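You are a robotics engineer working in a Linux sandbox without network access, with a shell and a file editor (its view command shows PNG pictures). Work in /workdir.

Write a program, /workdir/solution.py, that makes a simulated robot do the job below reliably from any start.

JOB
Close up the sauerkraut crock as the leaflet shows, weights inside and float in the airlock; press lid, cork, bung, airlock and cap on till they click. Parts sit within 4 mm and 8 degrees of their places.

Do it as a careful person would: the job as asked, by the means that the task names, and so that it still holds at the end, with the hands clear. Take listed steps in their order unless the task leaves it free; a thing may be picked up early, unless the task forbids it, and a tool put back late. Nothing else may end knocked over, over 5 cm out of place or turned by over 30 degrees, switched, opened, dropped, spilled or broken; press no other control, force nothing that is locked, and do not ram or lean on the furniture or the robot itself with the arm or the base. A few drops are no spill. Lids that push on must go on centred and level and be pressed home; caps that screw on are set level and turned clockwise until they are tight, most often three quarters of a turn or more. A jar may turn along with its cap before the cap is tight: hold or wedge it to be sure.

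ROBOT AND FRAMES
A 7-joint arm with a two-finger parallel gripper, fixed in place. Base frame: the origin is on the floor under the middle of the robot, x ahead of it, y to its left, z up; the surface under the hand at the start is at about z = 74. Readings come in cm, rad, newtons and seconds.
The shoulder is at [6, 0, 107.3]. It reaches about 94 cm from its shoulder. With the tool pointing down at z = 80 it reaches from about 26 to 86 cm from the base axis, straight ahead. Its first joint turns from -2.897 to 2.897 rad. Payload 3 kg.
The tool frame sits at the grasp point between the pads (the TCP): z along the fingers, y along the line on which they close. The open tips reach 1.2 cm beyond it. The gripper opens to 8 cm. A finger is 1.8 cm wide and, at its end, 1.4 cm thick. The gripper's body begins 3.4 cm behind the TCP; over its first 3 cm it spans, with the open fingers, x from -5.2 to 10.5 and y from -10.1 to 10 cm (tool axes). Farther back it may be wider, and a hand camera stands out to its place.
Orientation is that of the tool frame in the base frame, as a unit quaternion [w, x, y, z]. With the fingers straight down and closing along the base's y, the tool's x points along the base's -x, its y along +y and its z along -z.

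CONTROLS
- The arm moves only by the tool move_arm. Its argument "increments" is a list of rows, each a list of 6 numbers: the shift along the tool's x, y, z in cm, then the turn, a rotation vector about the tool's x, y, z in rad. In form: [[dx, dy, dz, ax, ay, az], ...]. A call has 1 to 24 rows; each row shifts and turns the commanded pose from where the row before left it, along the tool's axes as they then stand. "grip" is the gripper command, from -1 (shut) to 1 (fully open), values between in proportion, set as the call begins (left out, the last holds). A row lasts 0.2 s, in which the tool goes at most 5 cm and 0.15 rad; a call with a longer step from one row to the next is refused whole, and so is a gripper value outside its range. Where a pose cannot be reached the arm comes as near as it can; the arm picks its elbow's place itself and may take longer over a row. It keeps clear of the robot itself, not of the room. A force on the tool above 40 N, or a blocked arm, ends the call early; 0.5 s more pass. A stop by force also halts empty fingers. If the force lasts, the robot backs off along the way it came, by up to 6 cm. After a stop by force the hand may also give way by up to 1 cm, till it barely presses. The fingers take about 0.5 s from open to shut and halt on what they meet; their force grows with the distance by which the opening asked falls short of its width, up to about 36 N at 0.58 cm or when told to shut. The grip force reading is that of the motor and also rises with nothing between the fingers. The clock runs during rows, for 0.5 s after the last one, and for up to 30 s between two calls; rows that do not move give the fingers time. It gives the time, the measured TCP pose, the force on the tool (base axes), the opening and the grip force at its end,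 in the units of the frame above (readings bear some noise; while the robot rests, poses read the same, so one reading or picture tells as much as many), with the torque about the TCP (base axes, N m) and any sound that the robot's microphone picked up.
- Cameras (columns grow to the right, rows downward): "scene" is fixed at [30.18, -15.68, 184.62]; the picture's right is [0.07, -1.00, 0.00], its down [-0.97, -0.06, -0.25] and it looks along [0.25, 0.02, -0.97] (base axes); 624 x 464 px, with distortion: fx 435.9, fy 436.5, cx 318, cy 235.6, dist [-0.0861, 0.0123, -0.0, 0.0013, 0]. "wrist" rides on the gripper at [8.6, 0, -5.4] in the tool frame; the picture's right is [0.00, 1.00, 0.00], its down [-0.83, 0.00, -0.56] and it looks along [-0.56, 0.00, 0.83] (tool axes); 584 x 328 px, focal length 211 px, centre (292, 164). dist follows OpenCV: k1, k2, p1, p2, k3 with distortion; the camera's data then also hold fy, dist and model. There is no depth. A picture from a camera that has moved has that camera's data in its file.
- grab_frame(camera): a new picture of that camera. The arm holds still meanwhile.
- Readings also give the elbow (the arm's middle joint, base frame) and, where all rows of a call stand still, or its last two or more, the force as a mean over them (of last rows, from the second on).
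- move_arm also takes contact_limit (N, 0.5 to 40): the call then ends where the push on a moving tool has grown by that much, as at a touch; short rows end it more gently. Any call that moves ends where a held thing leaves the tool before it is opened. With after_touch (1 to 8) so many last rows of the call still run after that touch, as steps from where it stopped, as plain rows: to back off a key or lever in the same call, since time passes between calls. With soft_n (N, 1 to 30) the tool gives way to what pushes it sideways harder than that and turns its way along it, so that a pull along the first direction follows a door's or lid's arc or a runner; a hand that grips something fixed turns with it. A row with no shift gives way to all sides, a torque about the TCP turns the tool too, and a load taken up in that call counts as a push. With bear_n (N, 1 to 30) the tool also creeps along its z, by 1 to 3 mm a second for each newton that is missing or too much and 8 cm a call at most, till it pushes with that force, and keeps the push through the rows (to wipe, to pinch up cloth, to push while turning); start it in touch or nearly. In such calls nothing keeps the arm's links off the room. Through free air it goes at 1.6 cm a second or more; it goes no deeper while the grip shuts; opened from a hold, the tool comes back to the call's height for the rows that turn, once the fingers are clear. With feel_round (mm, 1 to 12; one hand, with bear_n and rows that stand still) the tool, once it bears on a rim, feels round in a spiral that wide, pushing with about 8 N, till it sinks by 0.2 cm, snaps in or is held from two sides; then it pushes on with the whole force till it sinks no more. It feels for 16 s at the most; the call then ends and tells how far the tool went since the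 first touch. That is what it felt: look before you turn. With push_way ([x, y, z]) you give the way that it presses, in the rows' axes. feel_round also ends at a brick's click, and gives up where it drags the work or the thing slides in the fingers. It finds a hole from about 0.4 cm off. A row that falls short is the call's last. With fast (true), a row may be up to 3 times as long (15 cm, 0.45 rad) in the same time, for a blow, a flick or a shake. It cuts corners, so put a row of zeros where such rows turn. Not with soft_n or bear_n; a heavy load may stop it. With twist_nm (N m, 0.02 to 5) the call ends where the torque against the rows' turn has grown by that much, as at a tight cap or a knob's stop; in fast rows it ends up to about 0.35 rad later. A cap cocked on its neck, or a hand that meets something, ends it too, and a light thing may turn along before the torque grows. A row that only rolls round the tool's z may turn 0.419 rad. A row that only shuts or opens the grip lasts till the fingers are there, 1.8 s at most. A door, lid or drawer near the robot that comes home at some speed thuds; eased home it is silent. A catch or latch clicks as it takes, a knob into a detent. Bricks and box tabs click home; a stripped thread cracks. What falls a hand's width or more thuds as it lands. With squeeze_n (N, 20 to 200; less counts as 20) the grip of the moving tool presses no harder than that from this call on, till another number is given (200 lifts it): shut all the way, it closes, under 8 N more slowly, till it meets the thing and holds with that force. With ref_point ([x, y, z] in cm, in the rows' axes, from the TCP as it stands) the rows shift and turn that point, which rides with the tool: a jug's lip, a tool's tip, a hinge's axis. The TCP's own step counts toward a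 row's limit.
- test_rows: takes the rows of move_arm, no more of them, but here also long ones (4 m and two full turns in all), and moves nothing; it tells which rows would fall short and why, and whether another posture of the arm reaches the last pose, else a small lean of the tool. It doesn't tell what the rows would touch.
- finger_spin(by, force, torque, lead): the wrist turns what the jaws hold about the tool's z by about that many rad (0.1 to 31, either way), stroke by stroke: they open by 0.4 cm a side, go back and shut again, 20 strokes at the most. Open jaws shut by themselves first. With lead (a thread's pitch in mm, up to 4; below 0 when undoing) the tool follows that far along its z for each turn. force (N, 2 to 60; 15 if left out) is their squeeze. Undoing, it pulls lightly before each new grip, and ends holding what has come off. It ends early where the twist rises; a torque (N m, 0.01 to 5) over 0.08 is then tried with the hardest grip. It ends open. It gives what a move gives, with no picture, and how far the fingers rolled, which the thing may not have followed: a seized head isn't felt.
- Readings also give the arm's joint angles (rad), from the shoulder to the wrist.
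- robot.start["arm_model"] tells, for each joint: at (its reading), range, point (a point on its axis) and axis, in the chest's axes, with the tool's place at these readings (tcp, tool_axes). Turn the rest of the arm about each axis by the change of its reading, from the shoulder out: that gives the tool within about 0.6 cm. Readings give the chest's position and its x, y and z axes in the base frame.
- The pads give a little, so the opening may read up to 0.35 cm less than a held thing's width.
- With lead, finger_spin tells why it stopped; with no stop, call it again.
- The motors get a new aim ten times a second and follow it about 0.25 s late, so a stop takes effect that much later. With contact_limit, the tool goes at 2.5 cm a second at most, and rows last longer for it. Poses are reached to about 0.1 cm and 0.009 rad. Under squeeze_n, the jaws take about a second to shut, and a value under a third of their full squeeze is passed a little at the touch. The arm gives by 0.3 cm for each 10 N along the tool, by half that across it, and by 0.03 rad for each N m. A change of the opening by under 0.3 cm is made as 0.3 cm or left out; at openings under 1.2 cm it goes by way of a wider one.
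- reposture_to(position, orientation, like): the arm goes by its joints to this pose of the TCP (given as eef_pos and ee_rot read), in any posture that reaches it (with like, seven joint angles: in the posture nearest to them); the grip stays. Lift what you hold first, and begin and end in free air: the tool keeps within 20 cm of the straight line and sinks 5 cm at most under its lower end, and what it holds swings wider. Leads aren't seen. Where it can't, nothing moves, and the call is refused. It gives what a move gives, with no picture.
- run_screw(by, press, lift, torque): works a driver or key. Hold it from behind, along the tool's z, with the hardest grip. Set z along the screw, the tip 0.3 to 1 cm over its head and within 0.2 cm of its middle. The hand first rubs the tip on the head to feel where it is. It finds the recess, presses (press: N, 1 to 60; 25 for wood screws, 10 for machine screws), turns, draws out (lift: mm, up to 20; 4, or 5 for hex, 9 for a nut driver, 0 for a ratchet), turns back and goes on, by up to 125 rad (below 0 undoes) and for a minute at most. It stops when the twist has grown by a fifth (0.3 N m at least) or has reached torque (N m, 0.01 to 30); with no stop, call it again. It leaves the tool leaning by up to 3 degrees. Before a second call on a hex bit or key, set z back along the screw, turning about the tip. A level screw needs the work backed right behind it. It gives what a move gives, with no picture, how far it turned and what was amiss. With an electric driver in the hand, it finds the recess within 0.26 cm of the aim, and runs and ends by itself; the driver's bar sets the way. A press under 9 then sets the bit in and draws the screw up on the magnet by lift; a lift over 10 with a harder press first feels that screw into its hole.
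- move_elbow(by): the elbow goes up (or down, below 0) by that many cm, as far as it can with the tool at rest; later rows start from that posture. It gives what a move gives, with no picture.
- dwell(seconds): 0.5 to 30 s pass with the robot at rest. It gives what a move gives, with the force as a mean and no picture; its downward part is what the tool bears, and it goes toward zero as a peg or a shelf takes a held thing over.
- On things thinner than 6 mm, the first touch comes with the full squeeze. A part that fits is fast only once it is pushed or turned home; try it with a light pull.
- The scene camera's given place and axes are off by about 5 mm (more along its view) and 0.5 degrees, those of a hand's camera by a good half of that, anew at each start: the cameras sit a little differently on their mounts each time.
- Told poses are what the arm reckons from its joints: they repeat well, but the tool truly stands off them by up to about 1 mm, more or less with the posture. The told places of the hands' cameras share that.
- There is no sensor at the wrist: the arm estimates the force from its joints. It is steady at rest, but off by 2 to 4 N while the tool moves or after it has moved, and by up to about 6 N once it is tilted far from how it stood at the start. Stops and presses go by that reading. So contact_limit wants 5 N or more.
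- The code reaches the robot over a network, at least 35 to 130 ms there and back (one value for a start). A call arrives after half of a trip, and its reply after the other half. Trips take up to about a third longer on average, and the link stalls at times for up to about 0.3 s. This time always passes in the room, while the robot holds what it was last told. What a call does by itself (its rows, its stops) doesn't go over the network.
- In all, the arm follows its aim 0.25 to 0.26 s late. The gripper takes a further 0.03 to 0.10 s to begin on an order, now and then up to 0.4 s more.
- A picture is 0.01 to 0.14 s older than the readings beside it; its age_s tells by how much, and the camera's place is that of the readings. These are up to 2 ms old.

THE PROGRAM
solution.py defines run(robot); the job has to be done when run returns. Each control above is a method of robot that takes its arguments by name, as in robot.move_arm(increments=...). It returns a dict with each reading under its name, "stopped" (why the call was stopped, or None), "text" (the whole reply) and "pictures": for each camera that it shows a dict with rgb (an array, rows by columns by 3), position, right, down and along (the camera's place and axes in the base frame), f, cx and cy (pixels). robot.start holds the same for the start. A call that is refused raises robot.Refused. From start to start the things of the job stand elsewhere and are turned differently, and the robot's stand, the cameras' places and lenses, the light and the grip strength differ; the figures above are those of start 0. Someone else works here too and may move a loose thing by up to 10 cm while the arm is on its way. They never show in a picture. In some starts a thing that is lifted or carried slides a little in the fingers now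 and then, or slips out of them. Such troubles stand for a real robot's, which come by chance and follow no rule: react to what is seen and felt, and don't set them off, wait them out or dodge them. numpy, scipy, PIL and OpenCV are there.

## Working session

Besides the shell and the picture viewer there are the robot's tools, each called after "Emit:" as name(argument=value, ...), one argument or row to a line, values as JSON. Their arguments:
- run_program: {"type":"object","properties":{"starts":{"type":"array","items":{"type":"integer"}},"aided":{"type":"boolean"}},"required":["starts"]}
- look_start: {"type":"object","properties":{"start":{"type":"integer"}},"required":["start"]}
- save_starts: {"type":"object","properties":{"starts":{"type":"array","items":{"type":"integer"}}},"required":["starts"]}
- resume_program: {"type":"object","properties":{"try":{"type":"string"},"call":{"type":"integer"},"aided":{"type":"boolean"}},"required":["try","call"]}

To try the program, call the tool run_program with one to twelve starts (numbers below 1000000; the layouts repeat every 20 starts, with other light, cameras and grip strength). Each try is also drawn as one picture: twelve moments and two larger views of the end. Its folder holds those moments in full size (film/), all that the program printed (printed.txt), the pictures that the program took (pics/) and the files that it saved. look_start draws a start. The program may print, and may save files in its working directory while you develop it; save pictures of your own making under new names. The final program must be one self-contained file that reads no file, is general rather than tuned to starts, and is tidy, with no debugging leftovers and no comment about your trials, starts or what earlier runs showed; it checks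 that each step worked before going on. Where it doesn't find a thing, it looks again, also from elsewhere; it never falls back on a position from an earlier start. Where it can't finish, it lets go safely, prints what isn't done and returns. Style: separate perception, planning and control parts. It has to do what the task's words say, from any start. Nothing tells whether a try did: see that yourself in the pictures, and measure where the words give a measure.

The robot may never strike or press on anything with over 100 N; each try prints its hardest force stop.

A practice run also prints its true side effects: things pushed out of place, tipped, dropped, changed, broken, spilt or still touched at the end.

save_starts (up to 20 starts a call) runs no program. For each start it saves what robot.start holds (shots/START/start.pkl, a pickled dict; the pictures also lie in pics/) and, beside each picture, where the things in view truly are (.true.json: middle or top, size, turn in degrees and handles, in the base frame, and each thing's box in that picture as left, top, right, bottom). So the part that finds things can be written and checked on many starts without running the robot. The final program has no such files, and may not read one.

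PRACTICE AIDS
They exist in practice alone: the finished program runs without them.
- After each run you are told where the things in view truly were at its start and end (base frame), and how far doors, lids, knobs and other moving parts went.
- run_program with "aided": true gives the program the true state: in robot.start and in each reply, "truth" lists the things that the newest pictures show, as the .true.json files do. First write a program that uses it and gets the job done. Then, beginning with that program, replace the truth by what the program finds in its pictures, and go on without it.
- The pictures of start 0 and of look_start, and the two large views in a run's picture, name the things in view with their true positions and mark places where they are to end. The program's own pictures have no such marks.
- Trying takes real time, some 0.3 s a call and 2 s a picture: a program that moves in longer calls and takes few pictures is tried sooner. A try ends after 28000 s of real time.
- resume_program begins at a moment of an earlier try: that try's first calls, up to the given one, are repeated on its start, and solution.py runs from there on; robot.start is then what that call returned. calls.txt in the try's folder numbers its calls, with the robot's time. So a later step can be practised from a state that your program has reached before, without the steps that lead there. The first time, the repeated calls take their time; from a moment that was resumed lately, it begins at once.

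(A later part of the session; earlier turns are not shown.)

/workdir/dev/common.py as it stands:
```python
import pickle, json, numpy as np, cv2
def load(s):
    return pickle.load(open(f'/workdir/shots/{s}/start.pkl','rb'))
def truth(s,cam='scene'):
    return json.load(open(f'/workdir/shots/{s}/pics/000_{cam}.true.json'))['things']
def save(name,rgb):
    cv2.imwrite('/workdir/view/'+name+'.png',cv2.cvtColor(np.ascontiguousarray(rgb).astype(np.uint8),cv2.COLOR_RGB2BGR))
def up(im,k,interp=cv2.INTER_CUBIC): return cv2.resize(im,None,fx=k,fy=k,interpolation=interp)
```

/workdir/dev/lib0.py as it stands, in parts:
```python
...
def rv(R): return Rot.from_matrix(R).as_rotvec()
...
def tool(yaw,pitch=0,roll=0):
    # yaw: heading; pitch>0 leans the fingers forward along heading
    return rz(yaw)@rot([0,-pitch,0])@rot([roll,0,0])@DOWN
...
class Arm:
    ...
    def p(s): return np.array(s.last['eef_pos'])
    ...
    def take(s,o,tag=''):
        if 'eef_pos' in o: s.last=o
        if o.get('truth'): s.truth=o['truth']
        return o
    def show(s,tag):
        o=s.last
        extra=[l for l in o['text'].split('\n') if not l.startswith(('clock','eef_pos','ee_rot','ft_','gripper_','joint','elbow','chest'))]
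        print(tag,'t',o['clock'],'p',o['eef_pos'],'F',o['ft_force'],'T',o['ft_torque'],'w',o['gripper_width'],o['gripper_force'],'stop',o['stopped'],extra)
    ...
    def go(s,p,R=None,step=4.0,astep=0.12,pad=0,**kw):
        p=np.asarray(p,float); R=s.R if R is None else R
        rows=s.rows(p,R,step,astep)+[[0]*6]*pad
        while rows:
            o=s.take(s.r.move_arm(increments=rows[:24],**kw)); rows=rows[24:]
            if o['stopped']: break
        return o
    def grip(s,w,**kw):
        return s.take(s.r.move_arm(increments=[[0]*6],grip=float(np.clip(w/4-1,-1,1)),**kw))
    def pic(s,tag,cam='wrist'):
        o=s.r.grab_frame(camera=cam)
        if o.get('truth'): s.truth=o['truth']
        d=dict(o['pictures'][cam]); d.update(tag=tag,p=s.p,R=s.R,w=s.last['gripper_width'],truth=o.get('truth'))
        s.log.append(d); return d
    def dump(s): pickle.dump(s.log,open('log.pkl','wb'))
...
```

```bash
cd /workdir/runs/003_start0; ls . pics | head -40; head -40 printed.txt | cut -c1-400; head -5 calls.txt | cut -c1-300; cd ../../dev; python3 -c "
from common import *
L=pickle.load(open('../runs/003_start0/log.pkl','rb'))
print([d['tag'] for d in L])
ims=[d['rgb'] for d in L]
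while len(ims)%3: ims.append(0*ims[0])
save('t',np.vstack([np.hstack(ims[i:i+3]) for i in range(0,15,3)]))
save('t2',np.vstack([up(im[::-1,::-1],2) for im in ims[15:18]]))
"
```

```text
.:
calls.txt
film
film.png
log.pkl
pics
printed.txt
solution.py

pics:
000_scene.json
000_scene.png
000_wrist.json
000_wrist.png
002_wrist.json
002_wrist.png
007_wrist.json
007_wrist.png
011_wrist.json
011_wrist.png
016_wrist.json
016_wrist.png
021_wrist.json
021_wrist.png
025_wrist.json
025_wrist.png
030_wrist.json
030_wrist.png
035_wrist.json
035_wrist.png
040_wrist.json
040_wrist.png
045_wrist.json
045_wrist.png
049_wrist.json
049_wrist.png
054_wrist.json
054_wrist.png
059_wrist.json
059_wrist.png
['sauerkraut crock0', 'cabbage plate1', 'crock weight2', 'crock weight3', 'airlock float4', 'crock lid5', 'cork6', 'rubber bung7', 'airlock8', 'airlock cap9', 'airlock stand10']
dict_keys(['stopped', 'text', 'clock', 'eef_pos', 'ee_rot', 'ft_force', 'ft_torque', 'gripper_width', 'gripper_force', 'joint angles', 'elbow', "joints allow a turn about the tool's z of", 'chest position', 'chest axes', 'truth', 'pictures']) clock: 0.8
eef_pos: [40.54, 26.61, 104.66]
ee_rot: [0.0, 0.0, 1.0, 0.0]
ft_force: [0.8, 2.1, -0.4]
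ft_torque: [-0.24, 0.08, 0.02]
gripper_width: 8.01
gripper_force: 0.1
joint angles: [0.646, -0.307, 0.01, 2.47, 0.003, 0.979, 0.654]
elbow: [4.59, -0.9, 139.9]
joints allow a turn about the tool's z of: [1.571, -5.061]
chest position: [-0.01, -0.0, 107.31]
chest axes: [[1.0, 0.0, 0.0], [0.0, 1.0, 0.0], [0.0, 0.0, 1.0]] []
dict_keys(['stopped', 'text', 'taken', 'truth', 'pictures']) taken
sauerkraut crock0top t 5.2 p [48.45, -12.84, 95.88] F [0.7, 0.6, 2.3] T [-0.05, 0.04, 0.26] w 8.01 0.1 stop None []
   want [ 48.42 -12.87  95.88] ang err [-0.    0.    0.01]
sauerkraut crock0 t 8.5 p [42.42, -11.05, 97.17] F [0.5, 1.7, 0.5] T [-0.14, -0.03, 0.13] w 8.01 0.2 stop None []
   want [ 42.43 -11.05  97.18] ang err [ 0.  0. -0.]
cabbage plate1top t 13.3 p [69.86, -24.02, 84.28] F [1.9, 0.9, 2.2] T [-0.05, 0.06, 0.18] w 8.01 0.0 stop None []
   want [ 69.86 -23.88  84.16] ang err [ 0. -0. -0.]
cabbage plate1 t 17.7 p [64.41, -21.92, 85.42] F [-0.6, 0.4, 2.3] T [0.13, -0.22, 0.16] w 8.01 0.1 stop None []
   want [ 64.44 -21.86  85.43] ang err [-0.  0. -0.]
crock weight2top t 22.2 p [55.41, -44.3, 83.62] F [0.0, 0.8, 2.1] T [0.02, -0.16, 0.19] w 8.01 0.1 stop None []
   want [ 55.51 -44.35  83.66] ang err [ 0. -0.  0.]
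crock weight2 t 26.6 p [51.26, -40.62, 84.97] F [0.5, 0.9, 1.5] T [-0.05, 0.1, 0.12] w 8.01 0.1 stop None []
   want [ 51.2  -40.49  84.93] ang err [-0.  0. -0.]
crock weight3 t 32.3 p [82.54, -1.76, 84.99] F [-0.6, -1.0, 0.4] T [-0.06, -0.26, 0.18] w 8.01 0.3 stop None []
   want [82.49 -1.75 84.93] ang err [-0.    0.01  0.  ]
airlock float4 t 37.7 p [63.74, 32.97, 82.97] F [0.1, 0.5, 3.2] T [0.04, 0.04, 0.24] w 8.01 0.0 stop None []
   want [63.74 32.87 82.95] ang err [ 0. -0. -0.]
crock lid5top t 42.6 p [69.71, 7.39, 83.92] F [2.4, -0.2, 1.4] T [-0.01, 0.2, 0.25] w 8.01 0.1 stop None []
   want [69.75  7.39 83.86] ang err [ 0. -0.  0.]
crock lid5 t 46.9 p [63.91, 6.68, 85.05] F [-1.3, 0.5, 0.2] T [0.09, -0.14, 0.04] w 8.01 0.0 stop None []
   want [64.01  6.72 85.13] ang err [ 0. -0. -0.]
cork6 t 51.1 p [78.36, 15.77, 82.37] F [1.2, 1.2, 2.1] T [-0.3, 0.06, 0.34] w 8.01 0.1 stop None []
   want [78.33 15.79 82.35] ang err [-0.    0.01 -0.  ]
rubber bung7 t 56.1 p [53.95, 11.77, 82.96] F [1.5, -0.2, -0.3] T [0.01, 0.18, 0.1] w 8.01 0.1 stop None []
   want [53.93 11.78 82.95] ang err [-0.01 -0.   -0.  ]
airlock8 t 61.6 p [88.44, 13.39, 83.94] F [1.1, 0.1, -0.2] T [-0.14, -0.03, 0.16] w 8.01 0.0 stop None []
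   want [88.41 13.35 83.84] ang err [ 0.  0. -0.]
1 0.8 s move_arm
2 0.8 s grab_frame
3 1.6 s move_arm
4 4.5 s move_arm
5 5.2 s move_arm
['sauerkraut crock0top', 'sauerkraut crock0', 'cabbage plate1top', 'cabbage plate1', 'crock weight2top', 'crock weight2', 'crock weight3', 'airlock float4', 'crock lid5top', 'crock lid5', 'cork6', 'rubber bung7', 'airlock8', 'airlock cap9', 'airlock stand10', 'leaf', 'leaf', 'leaf']
```

View /workdir/view/t.png

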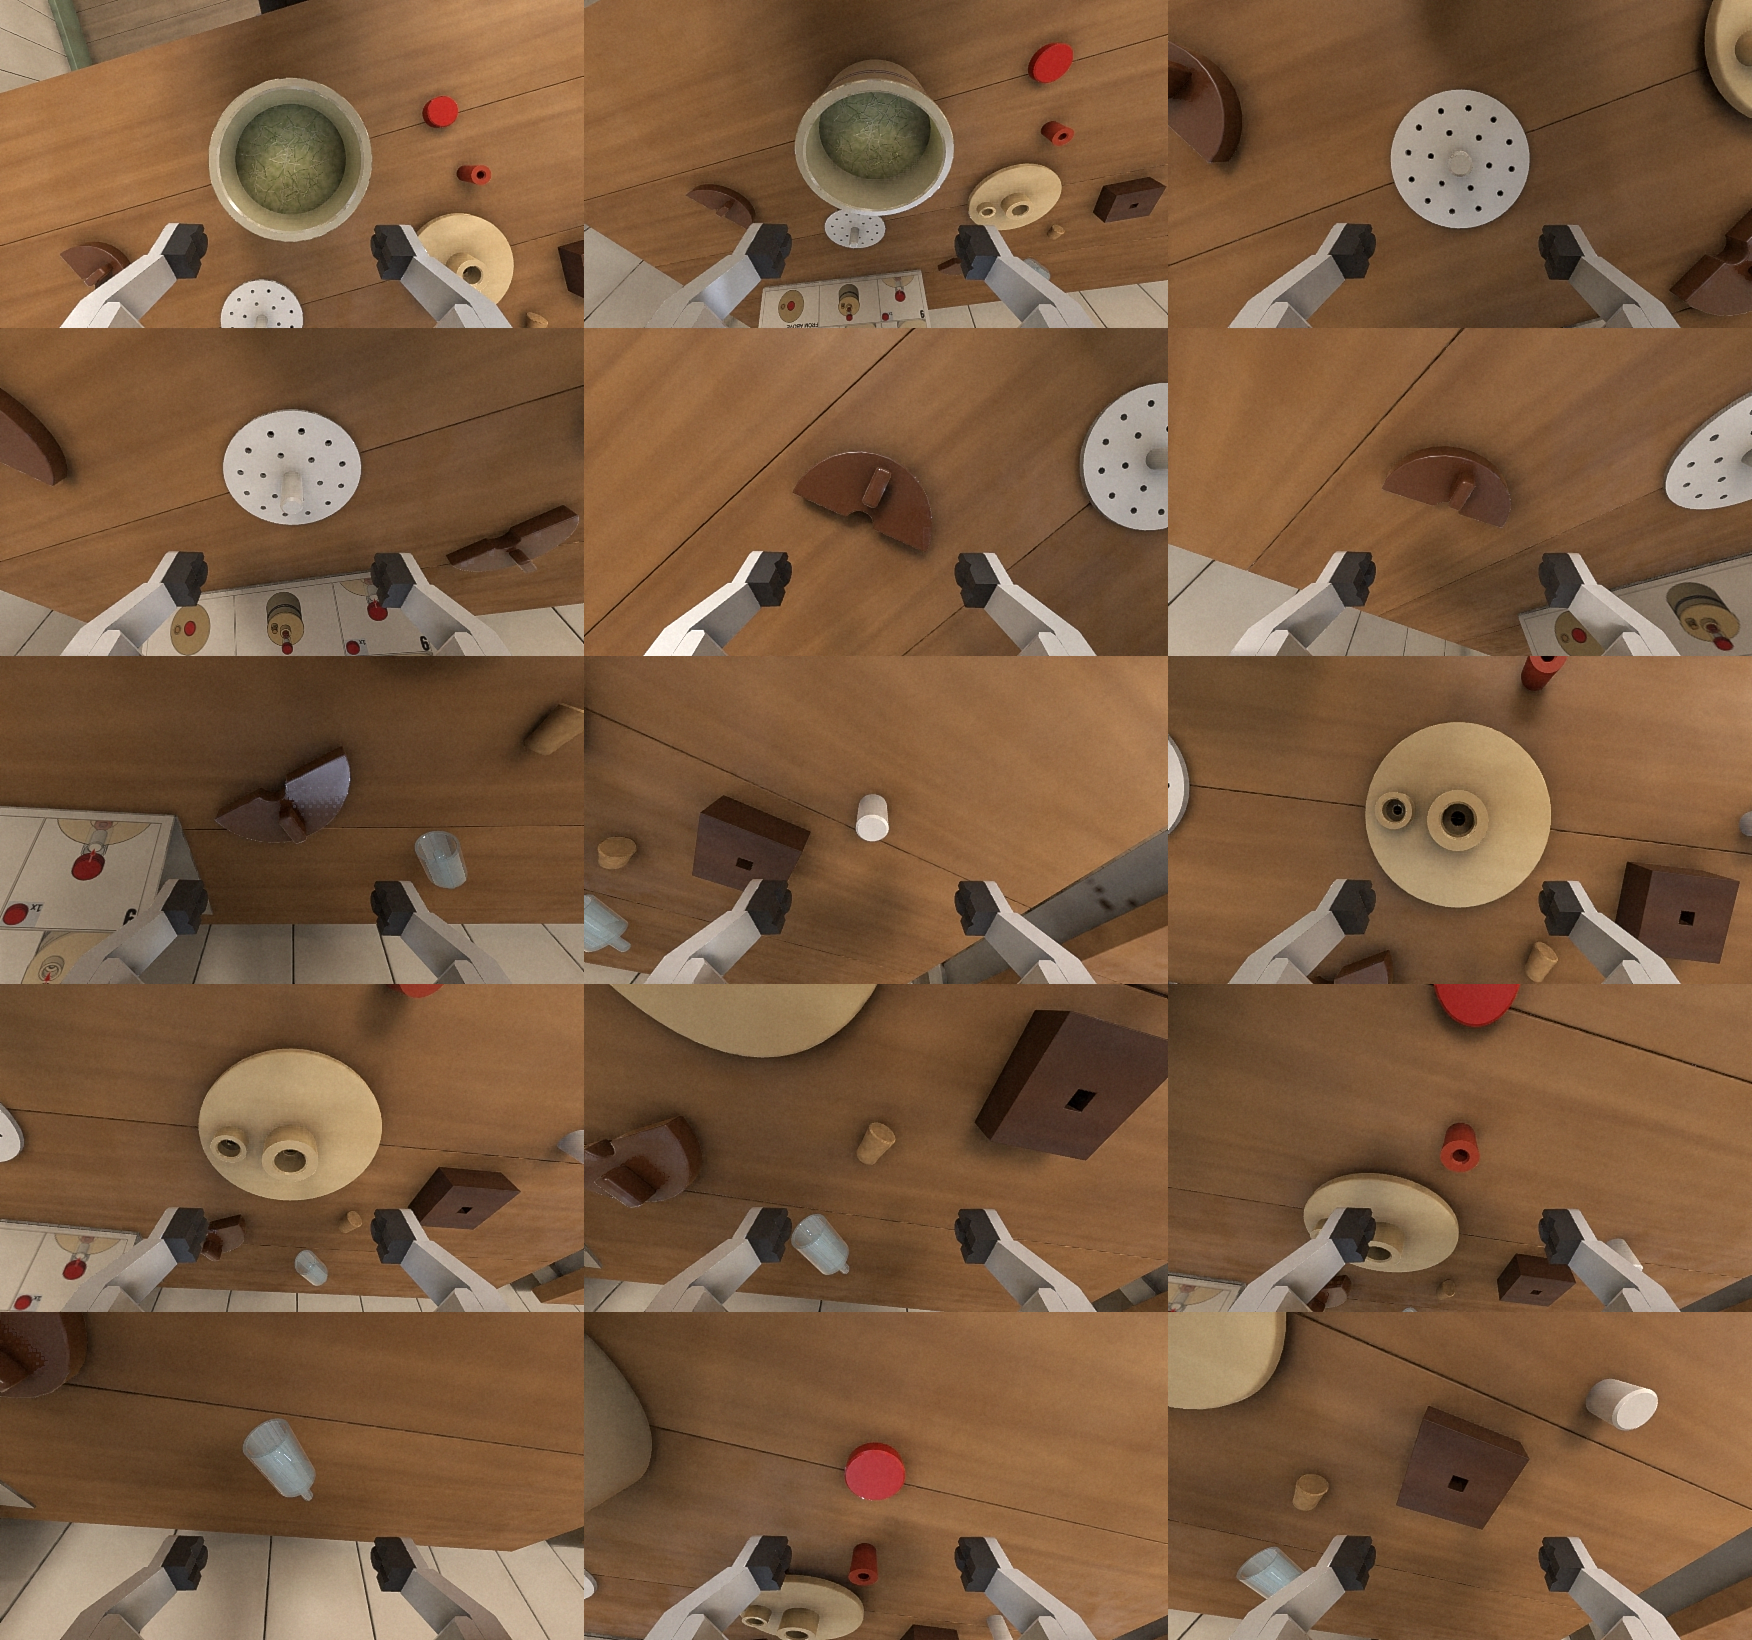

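View /workdir/view/t2.png

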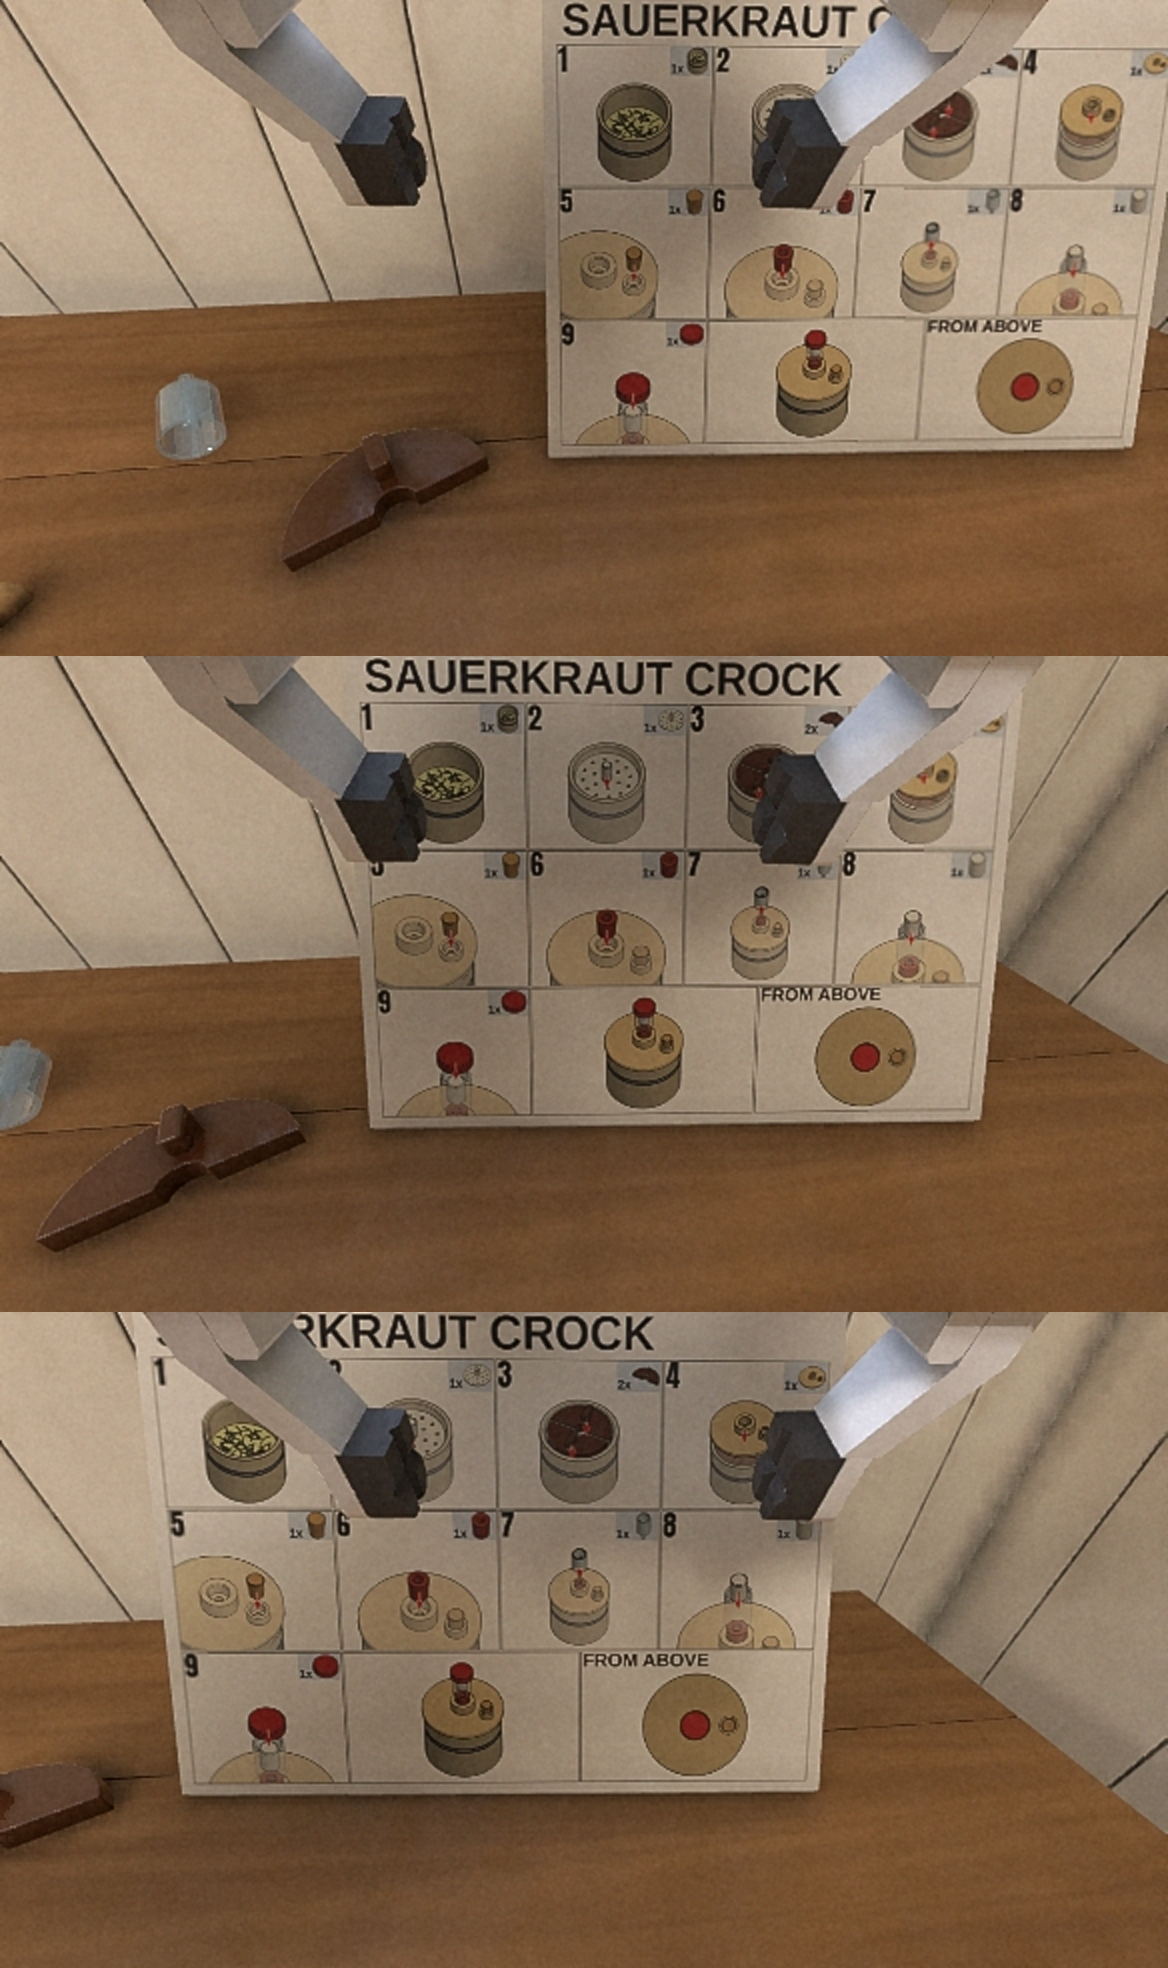

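View /workdir/runs/003_start0/film.png

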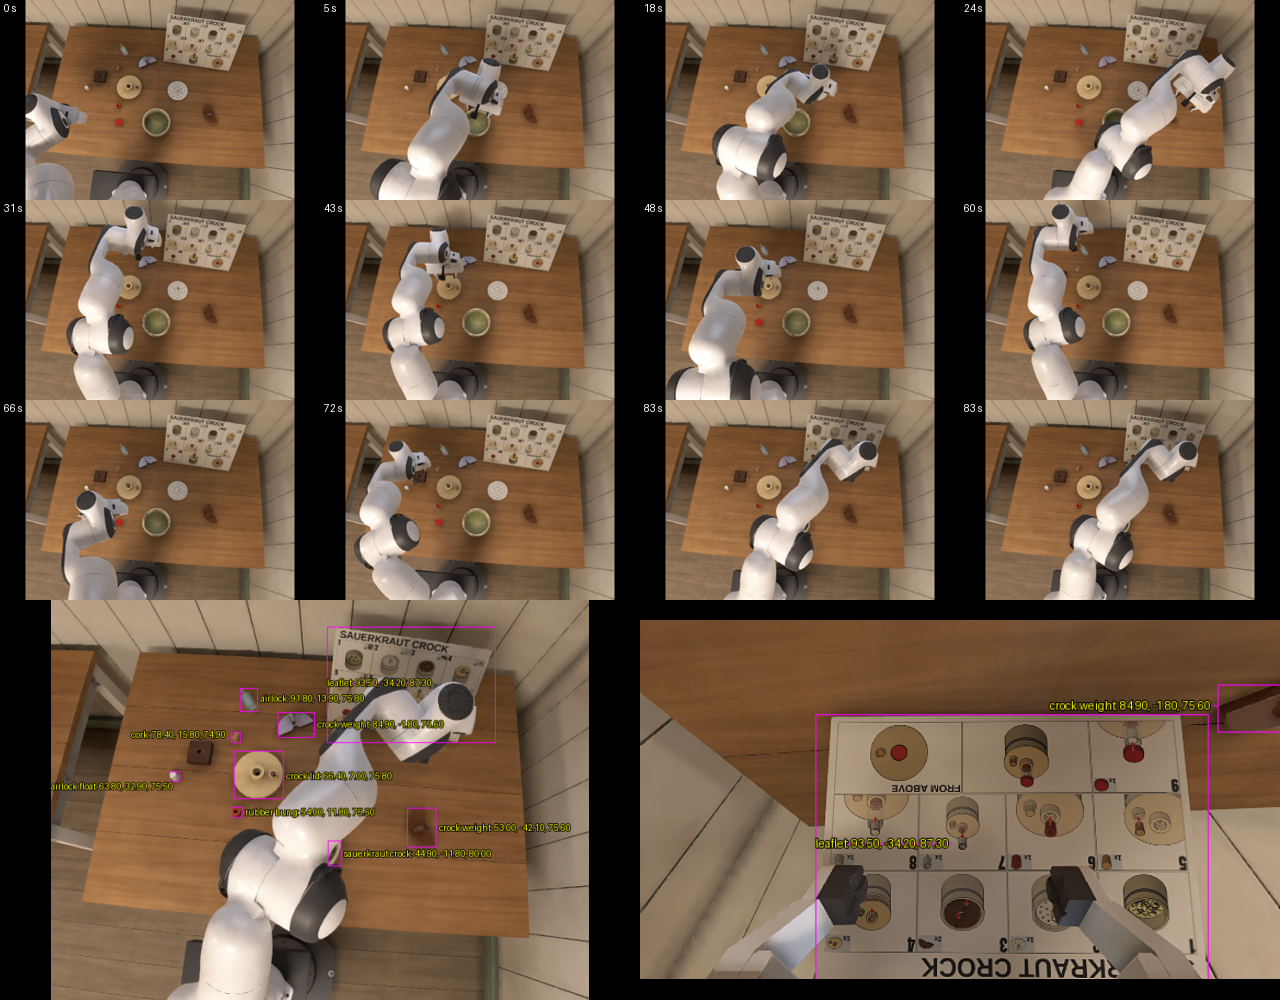

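```bash
cd /workdir/dev; ls ../runs/003_start0/film; python3 -c "
from common import *
L=pickle.load(open('../runs/003_start0/log.pkl','rb'))
for t in L[-1]['truth']: print(t)
for d in L[:6]:
    R=d['R']; print(R.T@(d['position']-d['p']), R.T@d['right'],R.T@d['along'])
"
```

```text
00_0s.png
01_5s.png
02_18s.png
03_24s.png
04_31s.png
05_43s.png
06_48s.png
07_60s.png
08_66s.png
09_72s.png
10_83s.png
11_83s.png
{'name': 'sauerkraut crock', 'centre': [44.9, -11.8, 80.0], 'size': [14.6, 14.6, 12.0], 'yaw': -174.0, 'tilt': 0, 'foot_top_z': [74.0, 86.0]}
{'name': 'cabbage plate', 'centre': [66.7, -22.7, 76.1], 'size': [12.2, 12.2, 4.2], 'yaw': -179.0, 'tilt': 0, 'foot_top_z': [74.0, 78.2]}
{'name': 'crock weight', 'centre': [53.0, -42.1, 75.6], 'size': [12.0, 5.8, 3.2], 'yaw': 24.0, 'tilt': 0, 'foot_top_z': [74.0, 77.2]}
{'name': 'crock weight', 'centre': [84.9, -1.8, 75.6], 'size': [12.0, 5.8, 3.2], 'yaw': -61.0, 'tilt': 0, 'foot_top_z': [74.0, 77.2]}
{'name': 'airlock float', 'centre': [63.8, 32.9, 75.5], 'size': [2.2, 2.2, 3.0], 'yaw': 179.0, 'tilt': 0, 'foot_top_z': [74.0, 77.0]}
{'name': 'crock lid', 'centre': [66.4, 7.0, 75.8], 'size': [15.2, 15.2, 3.6], 'yaw': -91.0, 'tilt': 0, 'foot_top_z': [74.0, 77.6]}
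{'name': 'cork', 'centre': [78.4, 15.8, 74.9], 'size': [2.1, 2.1, 2.7], 'yaw': -17.0, 'tilt': 85, 'foot_top_z': [73.8, 76.1]}
{'name': 'rubber bung', 'centre': [54.0, 11.8, 75.5], 'size': [2.6, 2.6, 2.9], 'yaw': 134.0, 'tilt': 0, 'foot_top_z': [74.0, 76.9]}
{'name': 'airlock', 'centre': [91.8, 13.9, 75.8], 'size': [3.6, 3.6, 8.0], 'yaw': 124.0, 'tilt': 90, 'foot_top_z': [73.8, 77.8]}
{'name': 'airlock cap', 'centre': [44.5, 10.3, 74.6], 'size': [4.3, 4.3, 1.3], 'yaw': 118.0, 'tilt': 0, 'foot_top_z': [74.0, 75.3]}
{'name': 'leaflet', 'centre': [93.5, -34.2, 87.3], 'size': [42.0, 19.3, 26.5], 'yaw': -95.0, 'tilt': 0, 'foot_top_z': [74.0, 100.5]}
[ 8.55647789 -0.14029695 -5.47102393] [-0.00270784  0.99998632  0.00217791] [-0.56295471 -0.00328789  0.82650265]
[ 8.58390773 -0.15408453 -5.44483113] [-0.00143074  0.99994029  0.00287489] [-0.56137596 -0.00305215  0.82764199]
[ 8.5688357  -0.1370124  -5.44123905] [-3.24151500e-03  9.99988089e-01  6.11849772e-04] [-0.56076737 -0.00231805  0.82799012]
[ 8.57596995 -0.15290358 -5.44315716] [-3.96545837e-04  1.00000343e+00  7.28277197e-04] [-0.56131196 -0.00087642  0.82758469]
[ 8.53095129 -0.09246408 -5.51010168] [-2.43654682e-03  1.00002519e+00  8.86104607e-04] [-0.56286341 -0.00212608  0.82653271]
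[ 8.49079049 -0.12742516 -5.34095869] [-0.00110064  0.99999912  0.00171947] [-0.56159531 -0.00214013  0.82747103]
```

```bash
cd /workdir/dev; cat > ex2.py <<'E'
def run(robot):
    a=Arm(robot)
    def touch(tag,spot,R,z0):
        a.go(np.r_[a.p[:2],92]); a.go(np.r_[spot,92],R); a.go(np.r_[spot,z0],R); a.take(robot.dwell(seconds=0.5))
        a.go(np.r_[spot,74],R,step=0.4,contact_limit=6)
        print(tag,'h',round(a.p[2]-74,2),'err',rv(a.R.T@R),a.last['ft_force'],a.last['ft_torque'],a.last['stopped'],a.q)
    a.go(np.r_[a.p[:2],100]); a.go([42,-30,100])
    for pd in (0,10,20,30,40,50,60,70):
        th=np.radians(pd); touch(f'pitch {pd}',[42,-22],tool(np.pi/2,th),74+max(3,10.5*np.sin(th)-3.4*np.cos(th)+2))
    a.go(np.r_[a.p[:2],95]); a.go([42,-30,95],tool(np.pi/2))
    for pd in (20,30,40,50,60,70,80,90):
        th=np.radians(pd); touch(f'pitch -{pd}',[41,-42],tool(np.pi/2,-th),74+max(3.5,6*np.sin(th)-3.4*np.cos(th)+3))
    a.go(np.r_[a.p[:2],95]); a.go([42,-30,95],tool(np.pi/2))
    for w in (8,3,0):
        a.grip(w)
        for pd in (0,15,30,-30):
            th=np.radians(pd); touch(f'w {w} roll {pd}',[42,-30],tool(0,0,th),74+3+10*abs(np.sin(th)))
    a.go(np.r_[a.p[:2],95]); a.go([42,-30,95],tool(0))
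    for w in (8,6,4,3,2,1,0):
        a.grip(w); a.show('w'); a.pic(f'w{w}')
    a.dump()
E
cat lib0.py ex2.py > ../solution.py
```

```text
(no output)
```

Emit:
run_program(
  starts=[17],
  aided=true,
)

```text
start 17: the program ran to its end; ended at 243 s after 165 calls; force stops 2, the hardest at 40 N; side effects: none; picture: runs/004_start17/film.png
truly, at the start (base frame, cm): sauerkraut crock middle [59.8, -1.3, 80.0], turned 107.0 degrees; cabbage plate middle [62.3, -40.4, 76.1], turned 136.0 degrees; crock weight middle [76.6, -38.8, 75.6], turned -90.0 degrees; crock weight middle [71.4, -22.7, 75.6], turned -89.0 degrees; airlock float middle [83.1, -0.2, 75.5], turned -128.0 degrees; crock lid middle [51.8, 36.9, 75.8], turned 23.0 degrees; cork middle [44.7, 11.4, 74.9], turned 101.0 degrees; rubber bung middle [65.6, 25.9, 75.5], turned -94.0 degrees; airlock middle [78.5, -9.9, 75.8], turned 42.0 degrees; airlock cap middle [84.9, 8.7, 74.6], turned 57.0 degrees; airlock stand middle [72.0, 26.0, 75.3], turned -90.0 degrees
truly, at the end (base frame, cm): sauerkraut crock middle [59.8, -1.3, 80.0], turned 107.0 degrees; cabbage plate middle [62.3, -40.4, 76.1], turned 136.0 degrees; crock weight middle [76.6, -38.8, 75.6], turned -90.0 degrees; crock weight middle [71.4, -22.7, 75.6], turned -89.0 degrees; airlock float middle [83.1, -0.2, 75.5], turned -128.0 degrees; crock lid middle [51.8, 36.9, 75.8], turned 23.0 degrees; rubber bung middle [65.6, 25.9, 75.5], turned -94.0 degrees; airlock middle [78.5, -9.9, 75.8], turned 42.0 degrees; airlock cap middle [84.9, 8.7, 74.6], turned 57.0 degrees
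5 err [0.   0.   0.01] [2.3, -0.7, -0.4] [-0.12, 0.18, -0.16] stopped in row 15: the force on the tool changed by as much as was asked; the commanded pose now lies on the row's line, as far along as the tool got [ 0.69  1.07 -0.92  2.39  1.65  0.25 -1.55]
w 0 roll 0 h 1.28 err [0. 0. 0.] [1.2, 0.7, 0.7] [-0.2, 0.08, 0.09] stopped in row 7: the force on the tool changed by as much as was asked; the commanded pose now lies on the row's line, as far along as the tool got [ 0.43  0.88 -0.96  2.33  1.33  0.72 -1.56]
w 0 roll 15 h 1.57 err [-0. -0.  0.] [2.5, 1.2, 1.7] [-0.03, 0.3, 0.17] stopped in row 12: the force on the tool changed by as much as was asked; the commanded pose now lies on the row's line, as far along as the tool got [ 0.26  0.84 -0.94  2.24  1.18  0.98 -1.55]
w 0 roll 30 h 1.76 err [-0. -0.  0.] [-0.3, 0.0, 3.1] [0.0, 0.15, 0.19] stopped in row 18: the force on the tool changed by as much as was asked; the commanded pose now lies on the row's line, as far along as the tool got [ 0.08  0.87 -0.9   2.1   1.1   1.26 -1.56]
w 0 roll -30 h 1.78 err [ 0. -0.  0.] [1.9, -1.9, -1.6] [0.13, 0.12, -0.28] stopped in row 18: the force on the tool changed by as much as was asked; the commanded pose now lies on the row's line, as far along as the tool got [ 0.46  0.89 -0.71  2.37  1.55  0.01 -1.59]
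w t 237.3 p [42.0, -30.1, 94.88] F [2.6, 0.3, 1.0] T [-0.26, 0.26, 0.06] w 8.01 0.1 stop None ['mean force: [2.7, 0.16, 1.13]', 'stops so far: 6, the hardest at 40 N']
w t 238.3 p [42.0, -30.1, 94.88] F [2.7, 0.2, 1.1] T [-0.25, 0.27, 0.05] w 5.99 0.1 stop None ['mean force: [2.69, 0.15, 1.14]', 'stops so far: 6, the hardest at 40 N']
w t 239.3 p [42.0, -30.1, 94.88] F [2.9, -0.1, 1.2] T [-0.23, 0.29, 0.06] w 4.0 0.0 stop None ['mean force: [2.67, 0.17, 1.14]', 'stops so far: 6, the hardest at 40 N']
w t 240.3 p [42.0, -30.1, 94.88] F [2.6, 0.2, 1.2] T [-0.25, 0.26, 0.05] w 3.0 0.2 stop None ['mean force: [2.69, 0.17, 1.13]', 'stops so far: 6, the hardest at 40 N']
w t 241.3 p [42.0, -30.1, 94.88] F [2.7, 0.3, 0.9] T [-0.26, 0.27, 0.05] w 1.99 0.0 stop None ['mean force: [2.69, 0.17, 1.14]', 'stops so far: 6, the hardest at 40 N']
w t 242.3 p [42.0, -30.1, 94.88] F [2.7, 0.1, 1.1] T [-0.25, 0.26, 0.05] w 1.01 0.1 stop None ['mean force: [2.67, 0.17, 1.13]', 'stops so far: 6, the hardest at 40 N']
w t 243.3 p [42.0, -30.1, 94.88] F [2.9, 0.3, 1.1] T [-0.26, 0.29, 0.06] w 0.0 29.8 stop None ['mean force: [2.67, 0.16, 1.11]', 'stops so far: 6, the hardest at 40 N']
```

```bash
cd /workdir/runs/004_start17; sed -e 's/the force on the tool changed by as much as was asked; the commanded pose now lies on the row.s line, as far along as the tool got/TOUCH/' printed.txt | head -28 | cut -c1-260; cd ../../dev; python3 -c "
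from common import *
L=pickle.load(open('../runs/004_start17/log.pkl','rb'))
save('t',np.vstack([up(L[i]['rgb'][200:,130:454],4) for i in (0,3,6)]))
"
```

```text
pitch 0 h 1.28 err [-0.  0. -0.] [1.0, -0.3, 0.8] [-0.03, 0.2, 0.0] stopped in row 7: the force on the tool passed its limit at 40 N (the readings are from after the stop); the commanded pose is now the measured one [-0.11  0.45 -0.3   2.55  0.71  0.2  -2.65]
pitch 10 h 1.4 err [-0. -0. -0.] [2.6, 0.3, 1.5] [0.02, 0.16, 0.3] stopped in row 6: TOUCH [ 0.07  0.5  -0.53  2.47  0.95  0.5  -2.89]
pitch 20 h 1.51 err [ 0.01 -0.    0.  ] [0.3, -1.0, -1.2] [-0.16, -0.01, 0.12] stopped in row 6: TOUCH [ 0.1   0.56 -0.65  2.39  1.    0.77 -2.97]
pitch 30 h 1.54 err [ 0.  0. -0.] [2.3, 1.0, 0.4] [-0.11, 0.21, 0.3] stopped in row 9: TOUCH [ 0.07  0.63 -0.69  2.3   1.02  1.02 -3.02]
pitch 40 h 2.41 err [ 0. -0. -0.] [2.0, 0.6, 1.9] [-0.42, 0.05, 0.17] stopped in row 12: TOUCH [-0.01  0.68 -0.71  2.22  1.    1.25 -3.05]
pitch 50 h 4.22 err [ 0. -0. -0.] [2.2, -1.1, 1.8] [-0.06, 0.28, 0.23] stopped in row 11: TOUCH [-0.09  0.72 -0.7   2.14  0.98  1.46 -3.05]
pitch 60 h 6.05 err [0. 0. 0.] [3.0, 0.9, 3.9] [-0.25, 0.24, 0.42] stopped in row 10: TOUCH [-0.18  0.76 -0.67  2.05  0.95  1.67 -3.05]
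pitch 70 h 7.93 err [ 0.  0. -0.] [0.6, 0.9, 3.5] [-0.36, 0.14, 0.34] stopped in row 9: TOUCH [-0.27  0.81 -0.64  1.96  0.94  1.86 -3.05]
pitch -20 h 1.51 err [-0. -0. -0.] [1.3, -1.3, -1.3] [0.0, 0.17, 0.09] stopped in row 7: TOUCH [-0.33  0.67 -0.45  2.33  0.14 -0.02 -2.37]
pitch -30 h 1.54 err [-0.  0. -0.] [2.1, -2.3, -1.7] [0.02, -0.08, -0.2] stopped in row 7: TOUCH [-0.1   0.79 -0.68  2.36 -0.15 -0.18 -1.97]
pitch -40 h 1.55 err [ 0. -0. -0.] [1.2, 1.5, -2.4] [-0.36, -0.06, -0.37] stopped in row 9: TOUCH [ 0.15  1.   -0.88  2.38 -0.18 -0.3  -1.72]
pitch -50 h 1.51 err [ 0.  0. -0.] [2.2, 1.0, -2.1] [-0.31, 0.02, -0.29] stopped in row 12: TOUCH [ 0.34  1.24 -0.99  2.39 -0.12 -0.35 -1.52]
pitch -60 h 2.28 err [ 0. -0. -0.] [1.8, -2.3, -3.0] [-0.06, 0.07, -0.36] stopped in row 13: TOUCH [ 0.52  1.47 -1.04  2.41 -0.04 -0.34 -1.37]
pitch -70 h 3.39 err [-0. -0.  0.] [4.4, -0.3, -1.5] [-0.05, 0.02, -0.67] stopped in row 12: TOUCH [ 0.67  1.67 -1.06  2.41  0.04 -0.27 -1.23]
pitch -80 h 13.3 err [ 0.    0.   -0.01] [3.5, -1.1, -3.4] [-0.37, -0.19, -0.68] stopped in row 5: the arm was blocked (forearm on something outside); the commanded pose is now the measured one [ 0.6   1.49 -0.94  2.31  1.39 -0.39 -2.63]
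pitch -90 h 16.3 err [-0.   -0.01 -0.01] [4.5, -0.8, -4.5] [-0.43, -0.27, -0.8] stopped in row 5: the arm was blocked (forearm on something outside); the commanded pose is now the measured one [ 0.6   1.59 -0.96  2.21  1.67 -0.49 -2.85]
w 8 roll 0 h 1.27 err [0. 0. 0.] [1.9, -0.3, 1.2] [-0.07, 0.26, 0.08] stopped in row 6: TOUCH [ 0.56  1.06 -1.09  2.32  1.47  0.9  -1.6 ]
w 8 roll 15 h 2.63 err [-0.    0.   -0.01] [2.0, -1.5, 1.4] [0.07, 0.26, 0.03] stopped in row 10: TOUCH [ 0.39  0.96 -1.09  2.24  1.28  1.12 -1.58]
w 8 roll 30 h 3.81 err [-0.   -0.   -0.01] [1.3, 0.5, 2.0] [-0.28, 0.38, 0.31] stopped in row 12: TOUCH [ 0.2   0.94 -1.04  2.11  1.16  1.39 -1.57]
w 8 roll -30 h 3.82 err [-0.  0. -0.] [3.2, -0.4, 0.0] [0.28, 0.11, -0.04] stopped in row 13: TOUCH [ 0.81  1.18 -1.02  2.42  1.67  0.4  -1.5 ]
w 3 roll 0 h 1.29 err [ 0.    0.   -0.01] [2.6, 0.4, -1.5] [0.02, 0.21, 0.05] stopped in row 7: the force on the tool passed its limit at 40 N (the readings are from after the stop); the commanded pose is now the measured one [ 0.5   0.96 -1.03  2.33  1.4   0.
w 3 roll 15 h 1.97 err [ 0. -0.  0.] [3.8, 0.9, 2.0] [0.01, 0.46, 0.34] stopped in row 11: TOUCH [ 0.33  0.9  -1.01  2.24  1.23  1.04 -1.57]
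w 3 roll 30 h 2.54 err [-0. -0. -0.] [1.8, -0.4, 2.2] [0.1, 0.29, 0.26] stopped in row 16: TOUCH [ 0.14  0.9  -0.96  2.1   1.12  1.32 -1.56]
w 3 roll -30 h 2.55 err [0.   0.   0.01] [2.3, -0.7, -0.4] [-0.12, 0.18, -0.16] stopped in row 15: TOUCH [ 0.69  1.07 -0.92  2.39  1.65  0.25 -1.55]
w 0 roll 0 h 1.28 err [0. 0. 0.] [1.2, 0.7, 0.7] [-0.2, 0.08, 0.09] stopped in row 7: TOUCH [ 0.43  0.88 -0.96  2.33  1.33  0.72 -1.56]
w 0 roll 15 h 1.57 err [-0. -0.  0.] [2.5, 1.2, 1.7] [-0.03, 0.3, 0.17] stopped in row 12: TOUCH [ 0.26  0.84 -0.94  2.24  1.18  0.98 -1.55]
w 0 roll 30 h 1.76 err [-0. -0.  0.] [-0.3, 0.0, 3.1] [0.0, 0.15, 0.19] stopped in row 18: TOUCH [ 0.08  0.87 -0.9   2.1   1.1   1.26 -1.56]
w 0 roll -30 h 1.78 err [ 0. -0.  0.] [1.9, -1.9, -1.6] [0.13, 0.12, -0.28] stopped in row 18: TOUCH [ 0.46  0.89 -0.71  2.37  1.55  0.01 -1.59]
```

View /workdir/view/t.png

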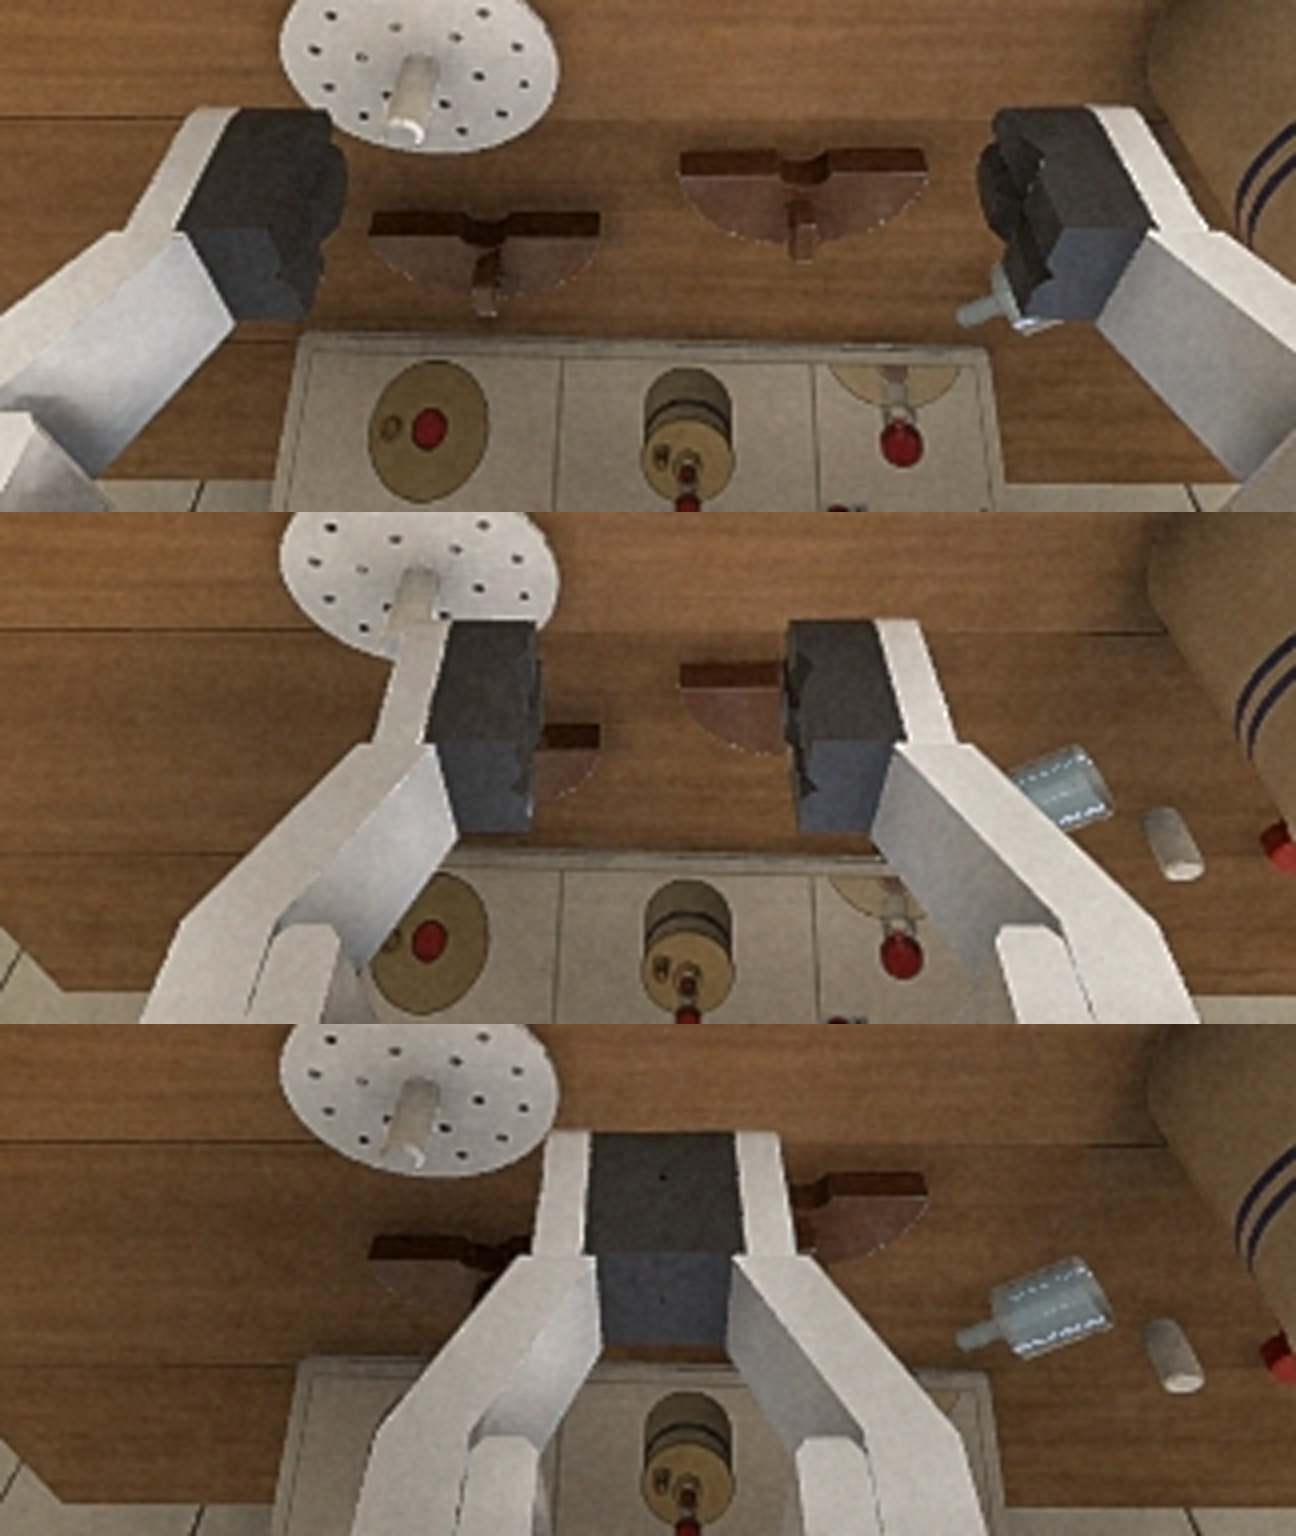

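```bash
mkdir -p /workdir/src; cd /workdir/src; cat > 00_head.py <<'E'
"""Close a sauerkraut crock: plate, two weights, lid, cork, bung, airlock, float, cap.

Sections: geometry, part models, perception, planning, control, job.
Lengths are in cm, angles in rad; a pose is a 4 x 4 matrix in the base frame.
"""
import itertools

import cv2
import numpy as np
from scipy import ndimage
from scipy.spatial.transform import Rotation

# ======================================================================================
# Geometry
# ======================================================================================

X, Y, Z = np.eye(3)
DEG = np.pi / 180
norm = np.linalg.norm


def unit(v):
    v = np.asarray(v, float)
    return v / (norm(v, axis=-1, keepdims=True) + 1e-12)


def rot(v):
    return cv2.Rodrigues(np.array(v, float))[0]


def rotvec(R):
    return Rotation.from_matrix(R).as_rotvec()


def pose(p=(0, 0, 0), R=None):
    T = np.eye(4)
    T[:3, 3] = p
    if R is not None:
        T[:3, :3] = R
    return T


def inv(T):
    return pose(-T[:3, :3].T @ T[:3, 3], T[:3, :3].T)


def apply(T, points):
    return np.asarray(points, float) @ T[:3, :3].T + T[:3, 3]


def shifted(T, by):
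    return pose(T[:3, 3] + by, T[:3, :3])


def between(A, B, share):
    """The pose that lies the given share of the way from A to B."""
    turn = rotvec(A[:3, :3].T @ B[:3, :3])
    return pose(A[:3, 3] + share * (B[:3, 3] - A[:3, 3]), A[:3, :3] @ rot(share * turn))


def apart(A, B):
    """Distance and angle between two poses."""
    return norm(A[:3, 3] - B[:3, 3]), norm(rotvec(A[:3, :3].T @ B[:3, :3]))


def heading(v):
    return float(np.arctan2(v[1], v[0]))


def level(angle):
    """The horizontal unit vector with that heading."""
    return np.array([np.cos(angle), np.sin(angle), 0.0])


def wrap(angle):
    return (angle + np.pi) % (2 * np.pi) - np.pi


def angle_between(a, b):
    return float(np.arccos(np.clip(unit(a) @ unit(b), -1, 1)))


def turn_onto(a, b):
    """The smallest rotation that takes direction a to direction b."""
    return rot(unit(np.cross(a, b)) * angle_between(a, b))


def tool_axes(yaw, pitch=0.0, roll=0.0):
    """Fingers down with the camera behind them along the heading yaw; pitch swings them forward."""
    return rot(yaw * Z) @ rot(-pitch * Y) @ rot(roll * X) @ np.diag([-1.0, 1.0, -1.0])


def box_corners(xs, ys, zs):
    return np.array(list(itertools.product(xs, ys, zs)), float)

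E
cat > /workdir/dev/fit0.py <<'E'
# shape measurement: overlay and fit of simple primitives
import sys; sys.path.insert(0,'/workdir/dev')
from common import *
exec(open('/workdir/src/00_head.py').read())
def proj(d,P):
    A=np.array([d['right'],d['down'],d['along']]); Q=(P-d['position'])@A.T
    return np.c_[Q[:,0]/Q[:,2]*d['f']+d['cx'],Q[:,1]/Q[:,2]*d['f']+d['cy']]
L=pickle.load(open('/workdir/runs/003_start0/log.pkl','rb'))
def crop(i,c,r,k):
    d=L[i]; u,v=proj(d,np.array([c]))[0]; u=int(u);v=int(v)
    im=cv2.copyMakeBorder(d['rgb'],200,200,200,200,0)[v-r+200:v+r+200,u-r+200:u+r+200]
    im=(255*(im/255.)**0.7).astype(np.uint8)
    return cv2.resize(im,(k,k),interpolation=cv2.INTER_CUBIC)
if __name__=='__main__':
    ims=[crop(8,[66.4,5,77],70,600),crop(9,[66.4,5,77],70,600),crop(4,[53,-42,76],80,600),crop(10,[78.4,15.8,75],30,600),crop(11,[54,11.8,75.5],35,600),crop(12,[91.8,13.9,75.8],55,600)]
    save('t',np.vstack([np.hstack(ims[:3]),np.hstack(ims[3:])]))
E
cd ../dev; python3 fit0.py
```

```text
(no output)
```

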